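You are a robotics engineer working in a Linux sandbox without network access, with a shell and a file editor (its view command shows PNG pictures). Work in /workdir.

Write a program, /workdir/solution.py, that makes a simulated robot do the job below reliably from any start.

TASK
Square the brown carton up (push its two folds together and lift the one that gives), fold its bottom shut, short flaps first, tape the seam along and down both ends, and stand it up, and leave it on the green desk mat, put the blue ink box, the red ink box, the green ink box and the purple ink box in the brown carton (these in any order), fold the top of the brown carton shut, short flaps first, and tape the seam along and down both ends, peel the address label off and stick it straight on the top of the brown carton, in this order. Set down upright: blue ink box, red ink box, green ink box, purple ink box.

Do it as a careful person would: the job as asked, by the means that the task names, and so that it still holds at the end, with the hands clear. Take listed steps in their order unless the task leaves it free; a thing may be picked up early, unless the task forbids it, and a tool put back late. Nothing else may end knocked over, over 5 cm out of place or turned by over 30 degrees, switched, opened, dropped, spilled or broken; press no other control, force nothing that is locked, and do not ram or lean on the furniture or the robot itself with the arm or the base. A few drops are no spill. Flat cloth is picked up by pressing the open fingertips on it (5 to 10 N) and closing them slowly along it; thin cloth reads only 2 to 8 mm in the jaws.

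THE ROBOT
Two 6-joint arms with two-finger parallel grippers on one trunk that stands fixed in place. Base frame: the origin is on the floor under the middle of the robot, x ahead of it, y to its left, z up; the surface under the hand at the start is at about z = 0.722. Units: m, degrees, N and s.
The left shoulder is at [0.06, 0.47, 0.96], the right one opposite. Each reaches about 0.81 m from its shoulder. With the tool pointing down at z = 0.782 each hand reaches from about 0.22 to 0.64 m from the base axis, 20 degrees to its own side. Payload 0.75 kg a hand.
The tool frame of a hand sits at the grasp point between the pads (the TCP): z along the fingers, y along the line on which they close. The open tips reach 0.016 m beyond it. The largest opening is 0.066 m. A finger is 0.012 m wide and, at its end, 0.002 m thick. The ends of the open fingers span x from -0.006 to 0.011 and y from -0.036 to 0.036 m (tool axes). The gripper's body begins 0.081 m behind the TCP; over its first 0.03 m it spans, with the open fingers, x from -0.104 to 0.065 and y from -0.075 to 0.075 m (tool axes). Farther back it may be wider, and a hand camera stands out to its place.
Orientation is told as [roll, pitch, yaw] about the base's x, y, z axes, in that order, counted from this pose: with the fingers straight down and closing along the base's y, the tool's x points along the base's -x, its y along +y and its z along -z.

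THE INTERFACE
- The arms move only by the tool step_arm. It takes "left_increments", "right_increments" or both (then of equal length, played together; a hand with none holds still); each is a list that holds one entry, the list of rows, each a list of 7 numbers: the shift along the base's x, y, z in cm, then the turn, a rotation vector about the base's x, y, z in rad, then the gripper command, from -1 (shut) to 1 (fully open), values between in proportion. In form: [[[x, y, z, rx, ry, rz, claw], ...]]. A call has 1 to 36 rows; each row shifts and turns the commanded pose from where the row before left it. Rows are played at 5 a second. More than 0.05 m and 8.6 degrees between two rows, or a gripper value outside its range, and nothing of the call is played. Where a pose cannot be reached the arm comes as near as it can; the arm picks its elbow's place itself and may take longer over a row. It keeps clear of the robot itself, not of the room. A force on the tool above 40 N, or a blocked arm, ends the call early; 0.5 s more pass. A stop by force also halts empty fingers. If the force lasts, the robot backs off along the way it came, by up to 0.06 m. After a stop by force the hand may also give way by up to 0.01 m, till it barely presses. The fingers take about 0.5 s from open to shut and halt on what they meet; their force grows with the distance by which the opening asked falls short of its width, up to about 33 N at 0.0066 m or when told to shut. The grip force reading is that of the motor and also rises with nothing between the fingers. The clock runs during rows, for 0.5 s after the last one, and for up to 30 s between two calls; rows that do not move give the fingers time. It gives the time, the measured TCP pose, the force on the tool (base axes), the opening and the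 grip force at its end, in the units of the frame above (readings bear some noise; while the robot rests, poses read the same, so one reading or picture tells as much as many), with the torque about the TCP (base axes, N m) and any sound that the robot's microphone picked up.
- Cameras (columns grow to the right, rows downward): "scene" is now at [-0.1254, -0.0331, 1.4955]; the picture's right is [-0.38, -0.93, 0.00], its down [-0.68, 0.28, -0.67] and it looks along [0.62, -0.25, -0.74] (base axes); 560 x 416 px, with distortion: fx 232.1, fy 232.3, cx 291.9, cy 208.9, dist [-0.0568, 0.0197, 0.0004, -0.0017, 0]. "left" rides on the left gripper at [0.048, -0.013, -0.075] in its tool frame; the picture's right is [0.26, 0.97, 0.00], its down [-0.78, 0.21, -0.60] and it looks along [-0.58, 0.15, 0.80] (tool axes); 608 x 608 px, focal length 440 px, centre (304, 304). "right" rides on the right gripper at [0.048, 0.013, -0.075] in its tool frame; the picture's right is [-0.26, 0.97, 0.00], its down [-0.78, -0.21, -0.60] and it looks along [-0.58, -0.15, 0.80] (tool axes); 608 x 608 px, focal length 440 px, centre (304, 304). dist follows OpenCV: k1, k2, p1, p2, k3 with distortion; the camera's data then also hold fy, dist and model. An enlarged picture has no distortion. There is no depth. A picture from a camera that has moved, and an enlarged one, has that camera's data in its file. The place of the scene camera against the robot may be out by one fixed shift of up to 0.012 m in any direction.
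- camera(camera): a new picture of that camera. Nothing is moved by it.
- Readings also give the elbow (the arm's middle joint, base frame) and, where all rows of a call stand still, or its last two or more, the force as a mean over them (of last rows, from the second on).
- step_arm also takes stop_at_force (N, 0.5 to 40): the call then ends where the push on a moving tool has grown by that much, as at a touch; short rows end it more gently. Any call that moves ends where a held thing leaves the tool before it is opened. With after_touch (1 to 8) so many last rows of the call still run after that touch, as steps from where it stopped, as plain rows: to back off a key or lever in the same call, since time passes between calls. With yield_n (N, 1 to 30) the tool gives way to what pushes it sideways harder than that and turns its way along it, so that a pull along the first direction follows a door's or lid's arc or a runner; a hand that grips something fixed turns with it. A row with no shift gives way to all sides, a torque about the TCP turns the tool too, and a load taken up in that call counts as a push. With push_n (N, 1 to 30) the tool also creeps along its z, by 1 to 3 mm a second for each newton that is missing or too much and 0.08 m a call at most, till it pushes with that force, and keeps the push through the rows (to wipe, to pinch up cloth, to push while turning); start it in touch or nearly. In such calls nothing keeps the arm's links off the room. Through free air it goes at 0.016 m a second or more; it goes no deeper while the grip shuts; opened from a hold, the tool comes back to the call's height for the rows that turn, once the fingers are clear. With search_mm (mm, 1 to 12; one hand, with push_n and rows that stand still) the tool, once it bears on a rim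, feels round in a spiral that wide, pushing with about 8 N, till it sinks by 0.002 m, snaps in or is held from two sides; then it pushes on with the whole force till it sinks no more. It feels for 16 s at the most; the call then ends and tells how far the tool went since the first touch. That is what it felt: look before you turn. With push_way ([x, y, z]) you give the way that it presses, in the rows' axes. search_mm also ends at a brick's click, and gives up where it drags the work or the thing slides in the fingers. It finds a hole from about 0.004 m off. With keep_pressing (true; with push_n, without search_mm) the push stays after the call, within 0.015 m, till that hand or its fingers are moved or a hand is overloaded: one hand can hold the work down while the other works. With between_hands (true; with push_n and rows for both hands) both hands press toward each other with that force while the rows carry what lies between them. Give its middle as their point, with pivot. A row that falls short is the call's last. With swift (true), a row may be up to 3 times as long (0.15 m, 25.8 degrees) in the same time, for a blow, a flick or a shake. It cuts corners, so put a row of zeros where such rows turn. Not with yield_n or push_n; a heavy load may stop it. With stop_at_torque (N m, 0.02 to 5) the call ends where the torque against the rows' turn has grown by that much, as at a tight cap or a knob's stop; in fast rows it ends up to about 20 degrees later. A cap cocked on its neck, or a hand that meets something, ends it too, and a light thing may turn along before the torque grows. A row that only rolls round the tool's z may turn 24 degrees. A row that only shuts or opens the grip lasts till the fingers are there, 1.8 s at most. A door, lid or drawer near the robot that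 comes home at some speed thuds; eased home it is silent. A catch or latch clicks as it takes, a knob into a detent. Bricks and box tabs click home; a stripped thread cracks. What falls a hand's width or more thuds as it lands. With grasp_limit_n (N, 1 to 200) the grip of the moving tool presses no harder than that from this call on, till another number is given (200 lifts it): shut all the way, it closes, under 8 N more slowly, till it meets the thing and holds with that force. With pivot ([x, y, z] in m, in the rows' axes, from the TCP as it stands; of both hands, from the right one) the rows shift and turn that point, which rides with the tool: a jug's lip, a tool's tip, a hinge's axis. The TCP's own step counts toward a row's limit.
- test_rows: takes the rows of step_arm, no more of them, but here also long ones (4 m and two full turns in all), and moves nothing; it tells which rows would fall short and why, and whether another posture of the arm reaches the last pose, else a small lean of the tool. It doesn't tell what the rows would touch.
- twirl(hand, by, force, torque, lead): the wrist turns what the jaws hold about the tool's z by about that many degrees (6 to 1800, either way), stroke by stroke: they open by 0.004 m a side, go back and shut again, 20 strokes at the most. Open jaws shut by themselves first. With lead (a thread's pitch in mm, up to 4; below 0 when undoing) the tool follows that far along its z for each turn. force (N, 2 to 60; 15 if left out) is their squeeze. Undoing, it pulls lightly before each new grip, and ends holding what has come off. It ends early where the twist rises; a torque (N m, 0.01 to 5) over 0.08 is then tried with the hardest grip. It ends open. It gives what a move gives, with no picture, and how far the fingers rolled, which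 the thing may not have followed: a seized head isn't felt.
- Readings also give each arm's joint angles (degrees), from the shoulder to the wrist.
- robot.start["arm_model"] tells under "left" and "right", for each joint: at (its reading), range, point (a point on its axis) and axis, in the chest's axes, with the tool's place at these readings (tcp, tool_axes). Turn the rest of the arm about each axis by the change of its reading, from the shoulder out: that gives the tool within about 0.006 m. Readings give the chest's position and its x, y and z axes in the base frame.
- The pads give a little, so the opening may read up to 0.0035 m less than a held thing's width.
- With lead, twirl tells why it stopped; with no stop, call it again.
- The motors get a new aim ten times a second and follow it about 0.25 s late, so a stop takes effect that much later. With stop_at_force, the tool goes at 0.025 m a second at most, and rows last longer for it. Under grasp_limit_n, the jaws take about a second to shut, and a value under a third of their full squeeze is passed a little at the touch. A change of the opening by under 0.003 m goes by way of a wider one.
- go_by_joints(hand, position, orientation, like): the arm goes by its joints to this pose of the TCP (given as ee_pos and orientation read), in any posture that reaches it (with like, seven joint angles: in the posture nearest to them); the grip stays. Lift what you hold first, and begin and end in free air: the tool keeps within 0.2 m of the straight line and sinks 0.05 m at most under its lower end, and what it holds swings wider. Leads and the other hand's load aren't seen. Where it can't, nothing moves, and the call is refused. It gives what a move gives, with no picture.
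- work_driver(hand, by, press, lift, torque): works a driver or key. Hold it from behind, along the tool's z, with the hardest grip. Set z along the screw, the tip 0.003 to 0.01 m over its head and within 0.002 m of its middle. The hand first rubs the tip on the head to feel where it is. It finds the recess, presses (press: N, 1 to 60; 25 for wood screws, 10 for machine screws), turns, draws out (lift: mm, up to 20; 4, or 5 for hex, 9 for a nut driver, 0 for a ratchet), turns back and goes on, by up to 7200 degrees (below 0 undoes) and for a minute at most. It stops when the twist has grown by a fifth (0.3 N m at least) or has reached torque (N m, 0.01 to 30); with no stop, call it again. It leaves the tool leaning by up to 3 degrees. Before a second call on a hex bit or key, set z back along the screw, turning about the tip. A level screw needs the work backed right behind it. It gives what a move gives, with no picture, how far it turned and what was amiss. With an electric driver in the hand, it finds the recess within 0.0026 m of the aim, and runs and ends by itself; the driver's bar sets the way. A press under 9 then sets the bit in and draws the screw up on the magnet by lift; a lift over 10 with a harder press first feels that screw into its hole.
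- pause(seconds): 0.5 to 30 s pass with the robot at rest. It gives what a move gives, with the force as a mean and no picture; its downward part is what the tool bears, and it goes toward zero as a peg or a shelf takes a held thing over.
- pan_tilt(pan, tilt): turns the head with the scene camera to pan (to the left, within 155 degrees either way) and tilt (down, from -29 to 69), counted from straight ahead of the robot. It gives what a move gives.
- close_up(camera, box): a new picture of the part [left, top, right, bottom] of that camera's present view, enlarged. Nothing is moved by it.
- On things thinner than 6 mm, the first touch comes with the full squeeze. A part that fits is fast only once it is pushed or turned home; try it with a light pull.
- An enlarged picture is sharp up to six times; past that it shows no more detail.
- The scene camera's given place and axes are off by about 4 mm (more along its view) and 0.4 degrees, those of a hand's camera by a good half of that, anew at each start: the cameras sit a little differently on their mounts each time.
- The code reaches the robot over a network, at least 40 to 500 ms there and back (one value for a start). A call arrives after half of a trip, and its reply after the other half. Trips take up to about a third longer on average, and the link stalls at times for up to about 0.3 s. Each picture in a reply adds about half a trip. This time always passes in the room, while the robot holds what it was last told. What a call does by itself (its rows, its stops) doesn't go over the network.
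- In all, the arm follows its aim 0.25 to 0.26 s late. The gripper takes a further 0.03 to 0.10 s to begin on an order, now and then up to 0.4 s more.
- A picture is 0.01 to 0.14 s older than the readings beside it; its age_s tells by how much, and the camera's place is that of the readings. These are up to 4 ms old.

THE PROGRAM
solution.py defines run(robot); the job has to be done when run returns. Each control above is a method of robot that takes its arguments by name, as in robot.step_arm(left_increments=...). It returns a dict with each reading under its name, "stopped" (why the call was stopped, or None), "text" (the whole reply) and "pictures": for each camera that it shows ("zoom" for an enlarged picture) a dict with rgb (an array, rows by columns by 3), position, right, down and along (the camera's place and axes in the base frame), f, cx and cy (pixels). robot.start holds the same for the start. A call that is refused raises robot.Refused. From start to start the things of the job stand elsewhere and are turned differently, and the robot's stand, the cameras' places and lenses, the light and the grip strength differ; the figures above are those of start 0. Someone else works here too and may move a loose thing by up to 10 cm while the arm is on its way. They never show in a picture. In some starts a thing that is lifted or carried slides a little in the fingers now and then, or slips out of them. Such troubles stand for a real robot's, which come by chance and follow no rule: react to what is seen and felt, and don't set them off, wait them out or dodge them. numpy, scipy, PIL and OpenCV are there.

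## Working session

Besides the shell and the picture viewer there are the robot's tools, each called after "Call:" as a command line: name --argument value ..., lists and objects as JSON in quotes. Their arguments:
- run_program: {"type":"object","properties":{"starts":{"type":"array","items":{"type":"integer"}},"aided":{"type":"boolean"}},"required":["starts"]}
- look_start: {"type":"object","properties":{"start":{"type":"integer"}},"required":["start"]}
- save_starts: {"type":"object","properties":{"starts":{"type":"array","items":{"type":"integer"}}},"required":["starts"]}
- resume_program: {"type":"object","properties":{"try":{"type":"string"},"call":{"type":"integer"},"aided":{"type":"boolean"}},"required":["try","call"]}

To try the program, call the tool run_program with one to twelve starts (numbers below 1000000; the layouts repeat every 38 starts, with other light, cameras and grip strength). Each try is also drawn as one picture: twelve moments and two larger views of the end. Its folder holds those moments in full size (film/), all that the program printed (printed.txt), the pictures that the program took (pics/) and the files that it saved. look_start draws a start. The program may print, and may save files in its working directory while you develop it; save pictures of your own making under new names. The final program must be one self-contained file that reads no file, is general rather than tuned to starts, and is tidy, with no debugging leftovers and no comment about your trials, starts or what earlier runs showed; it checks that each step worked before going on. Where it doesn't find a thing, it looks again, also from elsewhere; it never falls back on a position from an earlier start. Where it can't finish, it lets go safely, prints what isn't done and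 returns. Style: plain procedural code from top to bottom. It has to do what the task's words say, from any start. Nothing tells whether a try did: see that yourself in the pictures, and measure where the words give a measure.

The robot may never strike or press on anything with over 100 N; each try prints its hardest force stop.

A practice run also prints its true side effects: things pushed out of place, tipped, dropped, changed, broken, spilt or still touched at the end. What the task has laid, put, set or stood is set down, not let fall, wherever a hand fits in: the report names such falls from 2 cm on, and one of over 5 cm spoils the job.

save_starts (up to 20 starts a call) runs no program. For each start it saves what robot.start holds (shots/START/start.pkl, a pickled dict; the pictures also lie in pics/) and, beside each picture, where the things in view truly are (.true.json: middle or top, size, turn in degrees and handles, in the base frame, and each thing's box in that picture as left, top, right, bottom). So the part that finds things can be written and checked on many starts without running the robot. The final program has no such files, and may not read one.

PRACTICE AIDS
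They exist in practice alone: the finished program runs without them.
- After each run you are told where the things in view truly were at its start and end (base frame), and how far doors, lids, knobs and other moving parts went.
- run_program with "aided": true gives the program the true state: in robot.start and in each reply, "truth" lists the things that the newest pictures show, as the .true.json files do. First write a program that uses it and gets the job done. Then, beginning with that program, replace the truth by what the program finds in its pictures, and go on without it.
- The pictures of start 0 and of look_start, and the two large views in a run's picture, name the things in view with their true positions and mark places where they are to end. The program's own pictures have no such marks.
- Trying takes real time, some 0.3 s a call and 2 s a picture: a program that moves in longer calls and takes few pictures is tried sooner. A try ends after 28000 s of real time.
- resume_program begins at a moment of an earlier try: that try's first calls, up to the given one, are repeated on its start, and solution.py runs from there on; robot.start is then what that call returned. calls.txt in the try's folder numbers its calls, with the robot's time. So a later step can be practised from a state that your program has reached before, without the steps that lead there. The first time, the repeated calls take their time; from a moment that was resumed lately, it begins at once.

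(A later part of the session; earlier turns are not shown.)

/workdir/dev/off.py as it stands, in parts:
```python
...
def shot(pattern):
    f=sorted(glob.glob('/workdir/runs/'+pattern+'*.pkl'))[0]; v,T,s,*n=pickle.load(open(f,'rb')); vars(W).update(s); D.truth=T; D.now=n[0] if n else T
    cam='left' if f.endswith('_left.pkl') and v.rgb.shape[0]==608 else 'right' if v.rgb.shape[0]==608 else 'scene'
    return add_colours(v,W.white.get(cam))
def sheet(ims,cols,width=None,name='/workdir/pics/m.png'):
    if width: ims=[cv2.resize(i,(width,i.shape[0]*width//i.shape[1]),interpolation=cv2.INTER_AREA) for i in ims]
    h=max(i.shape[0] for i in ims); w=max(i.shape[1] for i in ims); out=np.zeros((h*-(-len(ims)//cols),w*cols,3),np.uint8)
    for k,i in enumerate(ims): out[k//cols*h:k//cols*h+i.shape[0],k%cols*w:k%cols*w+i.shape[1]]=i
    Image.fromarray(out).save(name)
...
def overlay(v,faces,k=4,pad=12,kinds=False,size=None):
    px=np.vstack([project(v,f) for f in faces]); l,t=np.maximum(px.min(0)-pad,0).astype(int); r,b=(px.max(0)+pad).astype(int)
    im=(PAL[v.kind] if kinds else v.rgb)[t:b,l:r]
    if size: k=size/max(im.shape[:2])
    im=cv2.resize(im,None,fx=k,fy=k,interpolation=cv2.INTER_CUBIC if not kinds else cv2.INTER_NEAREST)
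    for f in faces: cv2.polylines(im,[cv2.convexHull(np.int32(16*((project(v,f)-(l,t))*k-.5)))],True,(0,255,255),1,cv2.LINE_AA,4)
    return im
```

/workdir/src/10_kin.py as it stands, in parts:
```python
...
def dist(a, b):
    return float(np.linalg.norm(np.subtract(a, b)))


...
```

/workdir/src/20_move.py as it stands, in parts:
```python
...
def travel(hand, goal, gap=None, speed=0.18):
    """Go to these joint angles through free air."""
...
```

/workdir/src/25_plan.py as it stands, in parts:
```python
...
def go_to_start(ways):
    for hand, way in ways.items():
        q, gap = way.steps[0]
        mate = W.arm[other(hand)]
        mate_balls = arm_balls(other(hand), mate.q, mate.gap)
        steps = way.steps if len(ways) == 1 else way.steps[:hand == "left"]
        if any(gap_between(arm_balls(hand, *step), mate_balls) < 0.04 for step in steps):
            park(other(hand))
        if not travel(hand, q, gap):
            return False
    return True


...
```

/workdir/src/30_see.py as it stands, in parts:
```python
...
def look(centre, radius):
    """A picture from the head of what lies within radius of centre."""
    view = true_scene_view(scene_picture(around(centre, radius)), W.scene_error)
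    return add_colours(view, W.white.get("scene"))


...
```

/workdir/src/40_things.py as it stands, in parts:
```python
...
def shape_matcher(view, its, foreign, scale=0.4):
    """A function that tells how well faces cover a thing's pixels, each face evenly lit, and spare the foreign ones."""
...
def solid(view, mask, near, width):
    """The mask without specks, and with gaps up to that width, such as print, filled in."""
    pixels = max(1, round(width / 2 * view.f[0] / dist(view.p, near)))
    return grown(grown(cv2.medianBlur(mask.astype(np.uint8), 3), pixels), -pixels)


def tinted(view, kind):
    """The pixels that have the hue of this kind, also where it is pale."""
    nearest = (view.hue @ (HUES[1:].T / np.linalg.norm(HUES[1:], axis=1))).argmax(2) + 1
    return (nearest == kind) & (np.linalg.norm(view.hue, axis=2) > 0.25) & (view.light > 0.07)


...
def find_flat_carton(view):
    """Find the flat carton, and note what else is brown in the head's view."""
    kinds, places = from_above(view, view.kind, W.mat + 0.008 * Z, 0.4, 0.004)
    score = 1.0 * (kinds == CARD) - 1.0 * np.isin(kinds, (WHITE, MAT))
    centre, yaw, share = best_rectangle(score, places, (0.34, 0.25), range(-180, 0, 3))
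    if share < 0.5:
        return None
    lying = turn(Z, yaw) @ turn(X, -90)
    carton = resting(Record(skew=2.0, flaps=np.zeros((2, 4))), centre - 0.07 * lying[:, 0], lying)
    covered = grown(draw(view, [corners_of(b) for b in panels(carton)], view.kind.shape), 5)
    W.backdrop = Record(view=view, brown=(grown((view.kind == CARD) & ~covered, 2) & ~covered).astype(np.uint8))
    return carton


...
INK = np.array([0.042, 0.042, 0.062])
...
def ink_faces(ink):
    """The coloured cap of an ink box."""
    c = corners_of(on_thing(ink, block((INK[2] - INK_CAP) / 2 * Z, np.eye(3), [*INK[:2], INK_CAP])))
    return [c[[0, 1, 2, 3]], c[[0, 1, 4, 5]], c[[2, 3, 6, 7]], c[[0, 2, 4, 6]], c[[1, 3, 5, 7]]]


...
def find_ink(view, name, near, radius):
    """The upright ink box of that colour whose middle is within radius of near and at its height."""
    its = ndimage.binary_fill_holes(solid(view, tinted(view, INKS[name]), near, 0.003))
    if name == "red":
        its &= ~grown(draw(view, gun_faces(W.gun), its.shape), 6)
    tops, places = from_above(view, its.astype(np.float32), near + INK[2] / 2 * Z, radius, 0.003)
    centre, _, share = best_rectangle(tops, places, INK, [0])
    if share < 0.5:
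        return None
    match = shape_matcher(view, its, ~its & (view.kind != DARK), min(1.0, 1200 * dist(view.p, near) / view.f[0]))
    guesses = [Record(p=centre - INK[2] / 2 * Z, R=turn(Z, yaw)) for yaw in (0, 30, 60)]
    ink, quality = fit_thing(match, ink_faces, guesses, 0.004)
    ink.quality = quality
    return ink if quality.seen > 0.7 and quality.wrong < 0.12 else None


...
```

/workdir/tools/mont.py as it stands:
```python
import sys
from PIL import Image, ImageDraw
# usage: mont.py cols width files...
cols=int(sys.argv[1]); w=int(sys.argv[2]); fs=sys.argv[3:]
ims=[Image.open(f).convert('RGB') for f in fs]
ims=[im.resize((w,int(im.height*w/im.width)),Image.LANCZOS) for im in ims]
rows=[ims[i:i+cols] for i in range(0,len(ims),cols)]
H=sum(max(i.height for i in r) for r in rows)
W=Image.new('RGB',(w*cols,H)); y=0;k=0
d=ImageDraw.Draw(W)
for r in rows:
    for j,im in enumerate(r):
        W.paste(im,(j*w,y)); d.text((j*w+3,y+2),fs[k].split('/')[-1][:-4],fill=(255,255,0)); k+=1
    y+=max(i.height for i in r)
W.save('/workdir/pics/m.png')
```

```bash
cd /workdir && cat dev/harness.py solution.py dev/off.py tools/v.sh tools/build.py
```

```text
import sys,pickle,glob,time,os
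os.environ.setdefault('OPENBLAS_NUM_THREADS','1')
for _f in sorted(glob.glob('/workdir/src/*.py')): exec(compile(open(_f).read(),_f,'exec'))
if 'run' in globals(): run_all=run
from PIL import Image
np.set_printoptions(legacy='1.25',precision=3,suppress=True,linewidth=200)
D=Record(n=0,k=0,truth={},log=sys.stdout,hist=[])
def L(*a,**k): print(*a,file=D.log,flush=True,**k)
def I(v): return ' '.join(str(int(round(x))) for x in np.ravel(v))
def mm(v): return I(np.array(v)*1000)
class Proxy:
    def __init__(s,r): s._r=r; s.start=r.start; s.Refused=r.Refused
    def __getattr__(s,name):
        def f(**kw):
            D.n+=1; r=getattr(s._r,name)(**kw)
            if 'truth' in r: D.now={t['name']:t for t in r['truth']}; D.truth={**D.truth,**D.now}
            if 'left_ee_pos' in r:
                ex=[l for l in r['text'].split('\n') if not l.startswith(('clock','left_','right_','chest','head','left joints','right joints','stops so'))]
                if ex: L('  !!',D.n,name,' / '.join(ex)[:220])
            return r
        return f
def state():
    s={k:v for k,v in vars(W).items() if k!='robot'}; s['head']=slim(W.head)
    if 'backdrop' in s: s['backdrop']=Record(view=slim(W.backdrop.view),brown=W.backdrop.brown)
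    return s
def mark(name):
    wait(0.5)
    pickle.dump((D.n,state()),open(f'mark_{name}.pkl','wb')); L('== mark',name,'call',D.n,'t',W.reading['clock'])
def load(run,name):
    if isinstance(name,int):
        ms=glob.glob(f'/workdir/runs/{run}*/mark_*.pkl')
        if ms: vars(W).update(pickle.load(open(ms[0],'rb'))[1])
        D.n,st=name,pickle.load(open(glob.glob(f'/workdir/runs/{run}*/s*_{name}_*.pkl')[0],'rb'))[2]
    else: D.n,st=pickle.load(open(glob.glob(f'/workdir/runs/{run}*/mark_{name}.pkl')[0],'rb'))
    vars(W).update(st)
    D.run,D.n0=run,D.n; W.heard=[]
    for a in W.arm.values():
        vars(a).setdefault('push',np.zeros(3))
        if a.load: vars(a.load).setdefault('contact',np.array([-.167,-.0315,.088]))
def begin(robot,run=None,name=None):
    D.log=open('log.txt','w'); P=Proxy(robot)
    if run: load(run,name)
    for f in sorted(glob.glob(f'/workdir/runs/{run}*/s*.pkl')):
        if int(f.split('/')[-1].split('_')[1])<=D.n: D.truth.update(pickle.load(open(f,'rb'))[1])
    D.now={t['name']:t for t in robot.start.get('truth',[])}; D.truth.update(D.now)
    W.robot=P; return P
def slim(v): return Record(**{k:x for k,x in vars(v).items() if k in('rgb','p','R','f','centre','dist')})
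def keep(view,tag=''):
    D.k+=1; nm=f"s{D.k:02d}_{D.n}_{tag}"; Image.fromarray(view.rgb).save(nm+'.png')
    pickle.dump((slim(view),D.truth,state(),D.now),open(nm+'.pkl','wb')); return view
def zoom(c,r=0.2,tag=''): return keep(_look(np.array(c),r),tag)
def cam(h): return keep(hand_look(h),h)
def st(*hands,tag=''):
    for h in hands or HANDS:
        p,R=where(h); a=W.arm[h]
        L(D.n,tag,h[0],'p',mm(p),'e',mm(p-a.p),'|',I(np.degrees(to_rotvec(R@a.R.T))),'F',I(force(h)),'g',round(jaw_gap(h)*1000,1),*(('P',I(a.push)) if a.push.any() else ()))
def tw(p):
    "truth point -> my frame"
    m=np.array([round((W.mat[0]-.02)/.05)*.05+.02,round((W.mat[1]-.01)/.05)*.05+.01,MAT_Z])
    return W.mat+turn(Z,W.mat_yaw)@(np.array(p)-m)
def tcarton():
    T=D.now; c=T.get('brown carton')
    L('   C',c and (mm(tw(c['centre'])),int(c['yaw']),c['tilt']),' '.join(''.join(w[0] for w in k.split()[2:])+str(round(t['now'],1 if 'wall' in k else None)) for k,t in sorted(T.items()) if 'now' in t and abs(t['now'])>0.5))
def wall(): 
    T=D.now
    for k in ('left','right'):
        if f'brown carton {k} wall' in T: return T[f'brown carton {k} wall']['now']
    return 180-T['brown carton back wall']['now'] if 'brown carton back wall' in T else -1
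def touch_z(h,top,bottom,step=0.001):
    "lower in small steps; return model z of contact"
    p=W.arm[h].p.copy(); p[2]=top; move(h,pose(p),speed=0.05,rest=1); f0=force(h)[2]
    while p[2]>bottom:
        p=p-step*Z; move(h,pose(p),rest=1)
        if force(h)[2]>f0+4: break
    st(h,tag='touch'); return where(h)[0][2]
def tipof(R,way): # offset of the centre when the finger on the other side is at 0
    y=R[:,1]*np.sign(R[:,1]@way); return 0.033*y
def flat():
    c=D.truth['brown carton']; a=c['yaw']; u=heading(a)
    O=tw(c['centre']); O[2]=0.722
    return a,u,heading(a+90),O-0.1*u,O+0.1*u,O+0.24*u
ROLLER_=np.array([0.139,-0.0505,0])
def tgun():
    g=D.now.get('red tape gun')
    if not g: return L('no gun')
    p,R=where('right'); c=(tw(g['centre'])-p)@R; hd=(tw(g['handles'][0])-p)@R
    d=c-hd; beta=np.degrees(np.arctan2(d[2],-d[0])); tw_=np.degrees(np.arcsin(d[1]/np.linalg.norm(d)))-10.8
    L('   G centre',mm(c),'beta',round(beta),'twist',round(tw_),[ (k,{a:b for a,b in t.items() if a not in('name','box')}) for k,t in D.truth.items() if 'tape' in k and 'gun' not in k])
    return c,beta
def gtool(roller,tilt,t):
    c,beta=W.g; Rtg=np.array([(-cos(beta),0,sin(beta)),(0,1,0),(-sin(beta),0,-cos(beta))]).T
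    Rg=turn(np.cross(Z,t),tilt)@np.column_stack([-Z,-t,np.cross(Z,t)])
    R=Rg@Rtg.T
    return pose(roller-Rg@ROLLER_-R@c,R)
def tbox(T=None,show=True):
    "true carton pose: columns u, e2 (to front wall), h (bottom->top)"
    T=T or D.now; th=90
    for k,f in (('left',lambda a:a),('right',lambda a:a),('back',lambda a:180-a)):
        if f'brown carton {k} wall' in T: th=f(T[f'brown carton {k} wall']['now'])
    d=cos(th)*X-sin(th)*Y; n=sin(th)*X+cos(th)*Y
    mid={'front':-.07*d+.002*Y,'back':.07*d-.002*Y,'right':.1*X+.002*n,'left':-.1*X-.002*n}
    a,b,fl=[],[],{}
    for k,m in mid.items():
        t=T.get('brown carton' if k=='front' else f'brown carton {k} wall')
        if t: a.append(m); b.append(tw(t['centre']))
        for e,s in (('bottom',-1),('top',1)):
            t=T.get(f'brown carton {k} {e} flap')
            if t: a.append(m+s*(.0555 if k in('front','back') else .0518)*Z); b.append(tw(t['pivot'])); fl[k[0]+e[0]]=t['now']
    if len(a)<3: L('   box unseen',fl); return None
    a,b=np.array(a),np.array(b); R=Rotation.align_vectors(b-b.mean(0),a-a.mean(0))[0].as_matrix(); c=b.mean(0)-R@a.mean(0)
    if show: L('   B',mm(c),'yaw',round(yaw_of(R[:,0]),1),'up',np.round(np.degrees(np.arcsin(R[2]))).astype(int),'skew',round(th,1),' '.join(k+str(round(v)) for k,v in sorted(fl.items(),key=lambda kv:kv[0][::-1]) if abs(v)>0.5),*[(k,{a:b for a,b in t.items() if a not in('name','box')}) for k,t in T.items() if 'tape' in k and 'gun' not in k])
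    return Record(c=c,R=R,skew=th,flaps=fl)
def clamp_R(way,out,lean):
    "fingers press along way; wrist offset toward out"
    z=sin(lean)*way-cos(lean)*out
    return frame(z,x=-out)
def troller(E,t):
    "true roller place (along, across, up) from edge E, and tilt"
    g=D.now.get('red tape gun')
    if not g: return L('   no gun')
    p,R=where('right'); c=(tw(g['centre'])-p)@R; d=c-(tw(g['handles'][0])-p)@R
    beta=np.degrees(np.arctan2(d[2],-d[0])); tw_=np.degrees(np.arcsin(d[1]/np.linalg.norm(d)))-10.8
    Rg=R@np.array([(-cos(beta),0,sin(beta)),(0,1,0),(-sin(beta),0,-cos(beta))]).T@turn(Z,tw_)
    r=p+R@c+Rg@ROLLER_-E; w=np.cross(Z,t)
    L('   roller',mm([r@t,r@w,r[2]]),'tilt',round(np.degrees(np.arctan2(-Rg[:,0]@t,-Rg[2,0]))),'axis',I(np.degrees([Rg[:,2]@t,Rg[2,2]])),'G',mm(c),'beta',round(beta),'twist',round(tw_))
def true_carton(T=None):
    b=tbox(T,False)
    if b is None: return None
    fl=np.array([[b.flaps.get(k+e,np.nan) for k in 'rflb'] for e in 'bt'])
    slant=.14*heading(-b.skew)
    return Record(p=b.c-b.R@(slant/2+.07*Y),R=b.R,skew=b.skew,flaps=fl)
def carton_error(c,T=None):
    t=true_carton(T)
    if t is None: return 'no truth'
    e=upper_end(c); same=c.R[:,0]@t.R[:,0]>0; tf=t.flaps if same else np.roll(t.flaps,2,1)
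    F=lambda a:' '.join('-' if np.isnan(x) else str(round(x)) for x in a)
    return f"err {mm(c.p-t.p)} y{wrap(yaw_of(c.R[:,0])-yaw_of(t.R[:,0]),180):.1f} t{np.degrees(np.arccos(min(1,c.R[:,2]@t.R[:,2]))):.0f} skew {c.skew:.0f}/{t.skew:.0f} flaps {F(c.flaps[e])} / {F(tf[e])} ({F(tf[1-e])})"
def posture_for(hand, *path):
    """The joint angles at the first way point from which the whole path goes best, or None."""
    best, best_score = None, -np.inf
    for q in postures(hand, path[0].p, path[0].R):
        start = {hand: Record(p=path[0].p, R=path[0].R, gap=0.0, q=q)}
        steps = straight_steps({hand: path}, 0.1, 30.0, start)
        if steps is None:
            continue
        angles = np.array([step[0] for step in steps[hand]])
        if np.abs(angles[:, 4]).min() < 10:
            continue
        wrist_room = min((angles - JOINT_LOW)[:, 3:].min(), (JOINT_HIGH - angles)[:, 3:].min())
        score = 20 * min(wrist_room, 12) - abs(q[3])
        if score > best_score:
            best, best_score = q, score
    return best


def approach(hand, *path, speed=0.18):
    """Travel to the first way point, in a posture from which the others can be reached."""
    q = posture_for(hand, *path)
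    if q is None:
        raise Stuck("a place is out of the %s arm's reach" % hand)
    return travel(hand, q, path[0].gap, speed)


def debug(tag,pic=True):
    if tag in D.tags:
        st(tag=tag)
        if pic: keep(_look(W.carton.p,0.22),tag); tbox()
D.tags=set(); _look=look
def _wrap(name,after):
    f=globals()[name]
    def g(*a,**k):
        t0=time.process_time(); r=f(*a,**k); D.dt=time.process_time()-t0; after(r,*a,**k); return r
    globals()[name]=g
def _err(th,name,per=360,off=0):
    t=D.now.get(name); return f"{name} {mm(th.p)} "+('' if not t else f"err {mm(th.p-tw(t['centre']))} y{wrap(yaw_of(th.R[:,0])-t['yaw']-off,per):.0f} tilt{t['tilt']}")
def _fmt(c): return ','.join(mm(x) if isinstance(x,np.ndarray) else '%.3g'%x for x in c)
def _chosen(r,path_of,choices,*a,**k):
    if sys._getframe(2).f_code.co_name!='can_take_ink': L(D.n,'choose',path_of.__qualname__.split('.')[0],r and ' '.join(f"{h[0]}({_fmt(w.choice)}) r{w.room:.2f}" for h,w in r.items()),'%.0fs'%D.dt)
def _fitted(r,*a,**k): D.q=r[1]; D.fits=getattr(D,'fits',0)+1
def _seen(r,*a,**k): L(D.n,'carton',mm(W.carton.p[:2]),round(yaw_of(W.carton.R[:,0])),carton_error(W.carton),'q',I([100*D.q.seen,100*D.q.wrong,100*D.q.missed]),'x%d'%D.fits); D.fits=0
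def trace():
    _wrap('look',lambda r,*a:keep(r)); _wrap('hand_look',lambda r,h:keep(r,h)); _wrap('choose',_chosen); _wrap('fit_carton',_fitted); _wrap('see_carton',_seen)
    _wrap('see_ink',lambda r,n,*a,**k:L(D.n,_err(W.inks[n],n+' ink box',90)))
    _wrap('see_gun',lambda r,*a:L(D.n,_err(W.gun,'red tape gun'))); _wrap('see_label',lambda r,*a:L(D.n,_err(W.label,'address label',360,90)))
    _wrap('feel_ground',lambda r,*a:L(D.n,'ground',{k[0]:round(v*1000,1) for k,v in r.items()}))
def steps(*todo):
    import traceback
    trace()
    for name,f in todo:
        try: f(); mark(name)
        except Exception: L(traceback.format_exc()[-900:]); keep(_look(W.mat,.4),'fail'); return
def resume(robot,name,runs='*'):
    "find the mark whose readings match the robot's"
    best=[]
    for f in sorted(glob.glob(f'/workdir/runs/{runs}/mark_{name}.pkl')):
        r=pickle.load(open(f,'rb'))[1]['reading']
        if 'clock' in robot.start: best.append((round(abs(r['clock']-robot.start['clock'])/20+sum(np.abs(np.subtract(r[h+'_joint angles'],robot.start[h+'_joint angles'])).sum() for h in HANDS),2),-len(best),f.split('/')[-2]))
    P=begin(robot,min(best)[2],name); L('resumed',min(best)); return P
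import sys; sys.path.insert(0,'/workdir/dev')
from harness import *
def run(robot):
    P=resume(robot,'cal','046*'); W.blocks['unknown']=[]; W.blocks['sheet'][0].centre[0]+=.04; D.tags={'arc','over','carry'}
    steps(('survey',survey),('square',square_up),('up',lambda:stand_carton(BOTTOM,W.spot)),('yaw',lambda:carry(W.spot,-35)))
"offline helpers: load a kept picture with its state"
import sys; sys.path.insert(0,'/workdir/dev')
from harness import *
def shot(pattern):
    f=sorted(glob.glob('/workdir/runs/'+pattern+'*.pkl'))[0]; v,T,s,*n=pickle.load(open(f,'rb')); vars(W).update(s); D.truth=T; D.now=n[0] if n else T
    cam='left' if f.endswith('_left.pkl') and v.rgb.shape[0]==608 else 'right' if v.rgb.shape[0]==608 else 'scene'
    return add_colours(v,W.white.get(cam))
def sheet(ims,cols,width=None,name='/workdir/pics/m.png'):
    if width: ims=[cv2.resize(i,(width,i.shape[0]*width//i.shape[1]),interpolation=cv2.INTER_AREA) for i in ims]
    h=max(i.shape[0] for i in ims); w=max(i.shape[1] for i in ims); out=np.zeros((h*-(-len(ims)//cols),w*cols,3),np.uint8)
    for k,i in enumerate(ims): out[k//cols*h:k//cols*h+i.shape[0],k%cols*w:k%cols*w+i.shape[1]]=i
    Image.fromarray(out).save(name)
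PAL=np.uint8([(255,255,255),(40,110,90),(200,160,110),(255,140,0),(255,0,0),(0,80,255),(0,220,0),(160,0,220),(0,0,0)])
def overlay(v,faces,k=4,pad=12,kinds=False,size=None):
    px=np.vstack([project(v,f) for f in faces]); l,t=np.maximum(px.min(0)-pad,0).astype(int); r,b=(px.max(0)+pad).astype(int)
    im=(PAL[v.kind] if kinds else v.rgb)[t:b,l:r]
    if size: k=size/max(im.shape[:2])
    im=cv2.resize(im,None,fx=k,fy=k,interpolation=cv2.INTER_CUBIC if not kinds else cv2.INTER_NEAREST)
    for f in faces: cv2.polylines(im,[cv2.convexHull(np.int32(16*((project(v,f)-(l,t))*k-.5)))],True,(0,255,255),1,cv2.LINE_AA,4)
    return im
D=$(sh /workdir/tools/last.sh); date +%T; echo $D; tail -c 1500 $D/printed.txt; cat $D/log.txt; python3 /workdir/tools/mont.py ${1:-3} ${2:-480} $D/s*${3:-}.png
import glob
def source(): return '\n\n'.join(open(f).read() for f in sorted(glob.glob('/workdir/src/*.py')))
if __name__=='__main__': open('/workdir/solution.py','w').write(source())
```

```bash
cd /workdir && python3 - <<'E'
import re
p='src/25_plan.py'; s=open(p).read()
s=s.replace("if not travel(hand, q, gap):","if not travel(hand, q, None if W.arm[hand].load else gap):")
open(p,'w').write(s)
p='src/40_things.py'; s=open(p).read()
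s=s.replace("""    if share < 0.5:
        return None
    match = shape_matcher(view, its,""","""    if share < 0.3:
        return None
    if dist(view.p, centre) / view.f[0] > 0.0016:  # Too coarse a picture to measure in.
        return find_ink(look(centre, 0.1), name, centre - INK[2] / 2 * Z, 0.05)
    match = shape_matcher(view, its,""").replace("    ink.quality = quality\n","")
open(p,'w').write(s)
E
cat /tmp/t1.py | head -40; ls runs | tail -12
```

```text
import sys; sys.path.insert(0,'/workdir/dev')
from off import *
def err(th,t,per=360,off=0): return 'None' if th is None else mm((th.p-tw(t['centre']))[:2])+' %.0f'%wrap(yaw_of(th.R[:,0])-t['yaw']-off,per)
for s in (11,12,14,21,26,8):
    t0=time.time(); vm=shot(f'046_start{s}/s03'); vl=shot(f'046_start{s}/s04'); vg=shot(f'046_start{s}/s05'); T=D.truth; v=shot(f'046_start{s}/s02'); W.inks={}
    c=find_flat_carton(v); c2,q=fit_carton(carton_matcher(vm),c)
    g=find_gun(v,W.mat,.55); know_gun(g); g2=find_gun(vg,g.p,.15)
    out=[err(c,T['brown carton']),err(c2,T['brown carton']),I([100*q.seen,100*q.wrong,100*q.missed]),'G',mm(g.p-W.mat)+' %.0f'%yaw_of(g.R[:,0])]
    if 'red tape gun' in T: out+=[err(g,T['red tape gun']),err(g2,T['red tape gun'])]
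    out+=['L',err(find_label(v,W.mat,.55),T['address label'],off=90),err(find_label(vl,W.mat+.3*Y,.25),T['address label'],off=90),'edges',mm(find_desk_edges(v)-W.mat[:2])]
    print(s,' | '.join(out)); out=[]
    for n in INKS:
        i=find_ink(vl,n,at_height(W.mat+.25*Y,.751),.25)
        out+=[n[0]+' '+err(find_ink(v,n,at_height(W.mat,.751),.5),T[n+' ink box'],90)+' / '+err(i,T[n+' ink box'],90)+(' q'+I([100*i.quality.seen,100*i.quality.wrong,100*i.quality.missed]) if i else '')]
    print('    ',' | '.join(out),round(time.time()-t0,1))
042_start18
043_start18
044_start18
045_start18
046_start11
046_start12
046_start14
046_start21
046_start26
046_start8
047_start11
048_start11
```

Call:
resume_program --try "046_start11" --call 57 --aided true

```text
start 11: the program ran to its end; ended at 273 s after 104 calls; force stops 0; side effects: wp ink red is still touched; picture: runs/049_start11/film.png
truly, at the start (base frame, m): brown carton middle [0.534, -0.275, 0.724], turned -119.0 degrees; green desk mat top [0.52, -0.24, 0.722], turned -90.0 degrees; blue ink box middle [0.451, -0.017, 0.752], turned 8.0 degrees; brown carton inside top [0.491, -0.25, 0.795], turned -119.0 degrees; red ink box middle [0.516, 0.042, 0.751], turned -163.0 degrees; green ink box middle [0.37, 0.028, 0.751], turned -7.0 degrees; purple ink box middle [0.469, 0.122, 0.751], turned 163.0 degrees; address label middle [0.612, 0.061, 0.795], turned -104.0 degrees; brown carton left bottom flap middle [0.473, -0.206, 0.73], turned to 0.0 degrees (shut 90.0, open 0.0); brown carton front bottom flap middle [0.455, -0.23, 0.724], turned to 0.0 degrees (shut 90.0, open 0.0); brown carton back bottom flap middle [0.386, -0.352, 0.733], turned to 0.0 degrees (shut 90.0,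 open 0.0); brown carton left wall middle [0.549, -0.248, 0.73], turned to 2.0 degrees (shut 90.0, open 0.0); brown carton back wall middle [0.466, -0.397, 0.733], turned to 178.0 degrees (shut 90.0, open 0.0); brown carton left top flap middle [0.625, -0.291, 0.73], turned to 0.0 degrees (shut 90.0, open 0.0); label feeder middle [0.651, 0.052, 0.757], turned -104.0 degrees; brown carton front top flap middle [0.614, -0.319, 0.724], turned to 0.0 degrees (shut 90.0, open 0.0)
truly, at the end (base frame, m): brown carton middle [0.428, -0.157, 0.724], turned -92.0 degrees; green desk mat top [0.52, -0.24, 0.722], turned -90.0 degrees; blue ink box middle [0.361, 0.131, 0.751], turned 29.0 degrees; brown carton inside top [0.379, -0.155, 0.795], turned -92.0 degrees; red ink box middle [0.436, 0.052, 0.822], turned 90.0 degrees; green ink box middle [0.36, 0.058, 0.751], turned -61.0 degrees; purple ink box middle [0.469, 0.122, 0.751], turned 163.0 degrees; address label middle [0.612, 0.061, 0.795], turned -104.0 degrees; brown carton right bottom flap middle [0.333, -0.323, 0.726], turned to -0.0 degrees (shut 90.0, open 0.0); brown carton back bottom flap middle [0.331, -0.293, 0.733], turned to 0.0 degrees (shut 90.0, open 0.0); brown carton back wall middle [0.422, -0.296, 0.733], turned to 178.0 degrees (shut 90.0, open 0.0); brown carton back top flap middle [0.513, -0.3, 0.732], turned to 0.5 degrees (shut 90.0, open 0.0); brown carton left wall middle [0.429, -0.127, 0.73], turned to 2.0 degrees (shut 90.0, open 0.0); brown carton left bottom flap middle [0.342, -0.123, 0.73], turned to 0.0 degrees (shut 90.0, open 0.0); brown carton left top flap middle [0.517, -0.13, 0.73], turned to 0.0 degrees (shut 90.0, open 0.0); label feeder middle [0.651, 0.052, 0.757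], turned -104.0 degrees
truly, parts that move: brown carton left bottom flap turns from 90 (shut) to 0 (open) degrees: 0 at the start, 0 to 0 on the way, 0 at the end; brown carton front bottom flap turns from 90 (shut) to 0 (open) degrees: 0 at the start, 0 to 0 on the way, 0 at the end; brown carton back bottom flap turns from 90 (shut) to 0 (open) degrees: 0 at the start, 0 to 0 on the way, 0 at the end; brown carton left wall turns from 90 (shut) to 0 (open) degrees: 2 at the start, 2 to 2 on the way, 2 at the end; brown carton back wall turns from 90 (shut) to 0 (open) degrees: 178 at the start, 178 to 178 on the way, 178 at the end; brown carton left top flap turns from 90 (shut) to 0 (open) degrees: 0 at the start, 0 to 0 on the way, 0 at the end; brown carton front top flap turns from 90 (shut) to 0 (open) degrees: 0 at the start, 0 to 0 on the way, 0 at the end; brown carton right bottom flap turns from 90 (shut) to 0 (open) degrees: -0 at the start, -0 to -0 on the way, -0 at the end
```

```bash
cd /workdir && cat runs/049_start11/log.txt
```

```text
resumed (0.0, 0, '046_start11')
   box unseen {}
59 carton 535 -275 -119 no truth q 98 2 1 x1
60 red tape gun 563 -551 749 
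61 address label 611 60 795 err 2 0 0 y-0 tilt0
63 blue ink box 448 -17 751 err 0 1 -1 y-0 tilt3
65 red ink box 513 41 751 err 0 0 0 y-1 tilt0
67 green ink box 364 27 751 err -3 0 0 y2 tilt0
69 purple ink box 464 121 751 err -2 0 0 y1 tilt0
== mark survey call 70 t 114.3
70 choose path_to_ink l(3,15,0.066) r1.00 0s
72 blue ink box 449 -18 751 err 0 0 -1 y0 tilt3
80 choose set_ink_down l(359 129 751,-60,0.085) r1.00 0s
90 blue ink box 358 129 751 err 0 -1 0 y1 tilt0
90 choose path_to_ink l(0,30,0.066) r0.95 0s
92 red ink box 516 40 751 err 3 -2 0 y1 tilt0
100 choose set_ink_down l(434 54 751,-90,0.085) r0.98 0s
110 red ink box 434 55 751 err 0 0 0 y1 tilt0
110 choose path_to_ink l(3,0,0.066) r1.00 0s
112 green ink box 368 26 751 err 1 -1 0 y0 tilt0
120 choose set_ink_down l(359 54 751,-60,0.085) r1.00 0s
126 green ink box 366 60 751 err 9 3 0 y-1 tilt0
126 choose push_flat_carton r(610 -397 722,-717 697 0,0.09,0) r1.00 0s
128 carton 534 -276 -119 err 2 -1 0 y0.1 t0 skew 2/2 flaps 0 0 0 0 / - 0 0 0 (- 0 - 0) q 98 2 2 x1
131 ground {'r': 1.6}
134 carton 456 -223 -113 err 2 -1 0 y0.0 t0 skew 2/2 flaps 0 0 0 0 / - 0 0 0 (- - 0 0) q 98 1 3 x1
134 choose push_flat_carton r(431 -476 722,622 783 0,0.09,0) r1.00 0s
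136 carton 456 -223 -114 err 3 -1 0 y-0.1 t0 skew 2/2 flaps 0 0 0 0 / - 0 - 0 (0 0 0 0) q 98 1 2 x1
139 ground {'r': 1.3}
142 carton 421 -167 -92 err 2 -1 0 y-0.1 t0 skew 2/2 flaps 0 0 0 0 / - 0 - 0 (0 - 0 0) q 98 1 2 x1
142 choose push_flat_carton r(334 -407 722,530 848 0,0.03,0) r1.00 0s
144 carton 420 -167 -92 err 2 -1 0 y-0.4 t0 skew 2/2 flaps 0 0 0 0 / - - 0 0 (- 0 0 0) q 98 1 1 x1
147 ground {'r': 0.0}
150 carton 427 -159 -93 err 2 -1 0 y-0.2 t0 skew 2/2 flaps 0 0 0 0 / - - 0 0 (0 0 0 0) q 98 1 1 x1
150 choose squeeze_open l(42,-90,0) r0.45 r(30,90,0) r1.00 0s
150 choose path_to_ink l(1,15,0.066) r0.92 0s
152 red ink box 434 53 751 err 0 -2 0 y-0 tilt0
160 choose set_ink_down None 0s
   squeeze_open(height)
    ~~~~~~~~~~~~^^^^^^^^
  File "/workdir/src/60_carton.py", line 67, in squeeze_open
    paths = get_ready("square the carton", path_of, choices, see_carton, ["desk"], ["carton"])
  File "/workdir/src/25_plan.py", line 80, in get_ready
    if move_inks and make_room(swept, 0.004, touching):
                     ~~~~~~~~~^^^^^^^^^^^^^^^^^^^^^^^^
  File "/workdir/src/50_inks.py", line 106, in make_room
    put_aside(name, balls)
    ~~~~~~~~~^^^^^^^^^^^^^
  File "/workdir/src/50_inks.py", line 95, in put_aside
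    set_ink_down(hand, first, [(p, yaw, 0.085) for p in places[:12] for yaw in yaws])
    ~~~~~~~~~~~~^^^^^^^^^^^^^^^^^^^^^^^^^^^^^^^^^^^^^^^^^^^^^^^^^^^^^^^^^^^^^^^^^^^^^
  File "/workdir/src/50_inks.py", line 63, in set_ink_down
    raise Stuck("there is no room to set the %s ink box down" % name)
harness.Stuck: there is no room to set the red ink box down
```

View /workdir/runs/049_start11/film.png

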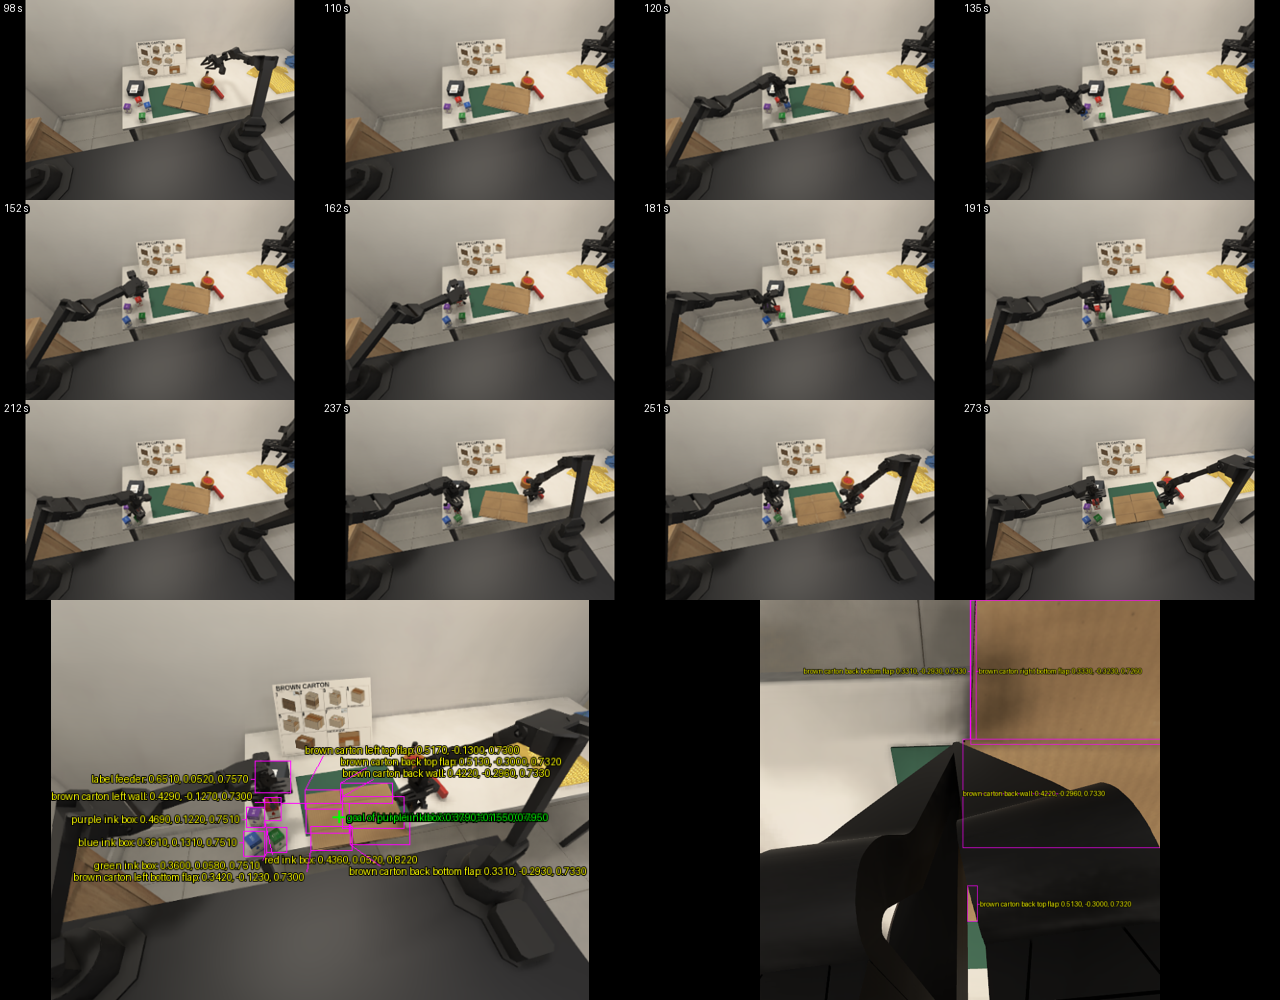

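```bash
cd /workdir && cat > /tmp/a.py <<'E'
import sys; sys.path.insert(0,'/workdir/dev')
from off import *
v=shot('049_start11/s*_126_left'); n='green'; near=W.inks[n].p
i=find_ink(v,n,near,.05); its=ndimage.binary_fill_holes(solid(v, tinted(v, INKS[n]), near, 0.003))
a=overlay(v,ink_faces(i),pad=120,size=500); v.rgb=np.uint8(v.rgb*(0.4+.6*its[...,None])); b=overlay(v,ink_faces(i),pad=120,size=500)
sheet([a,b],2)
E
python3 /tmp/a.py
```

```text
(no output)
```

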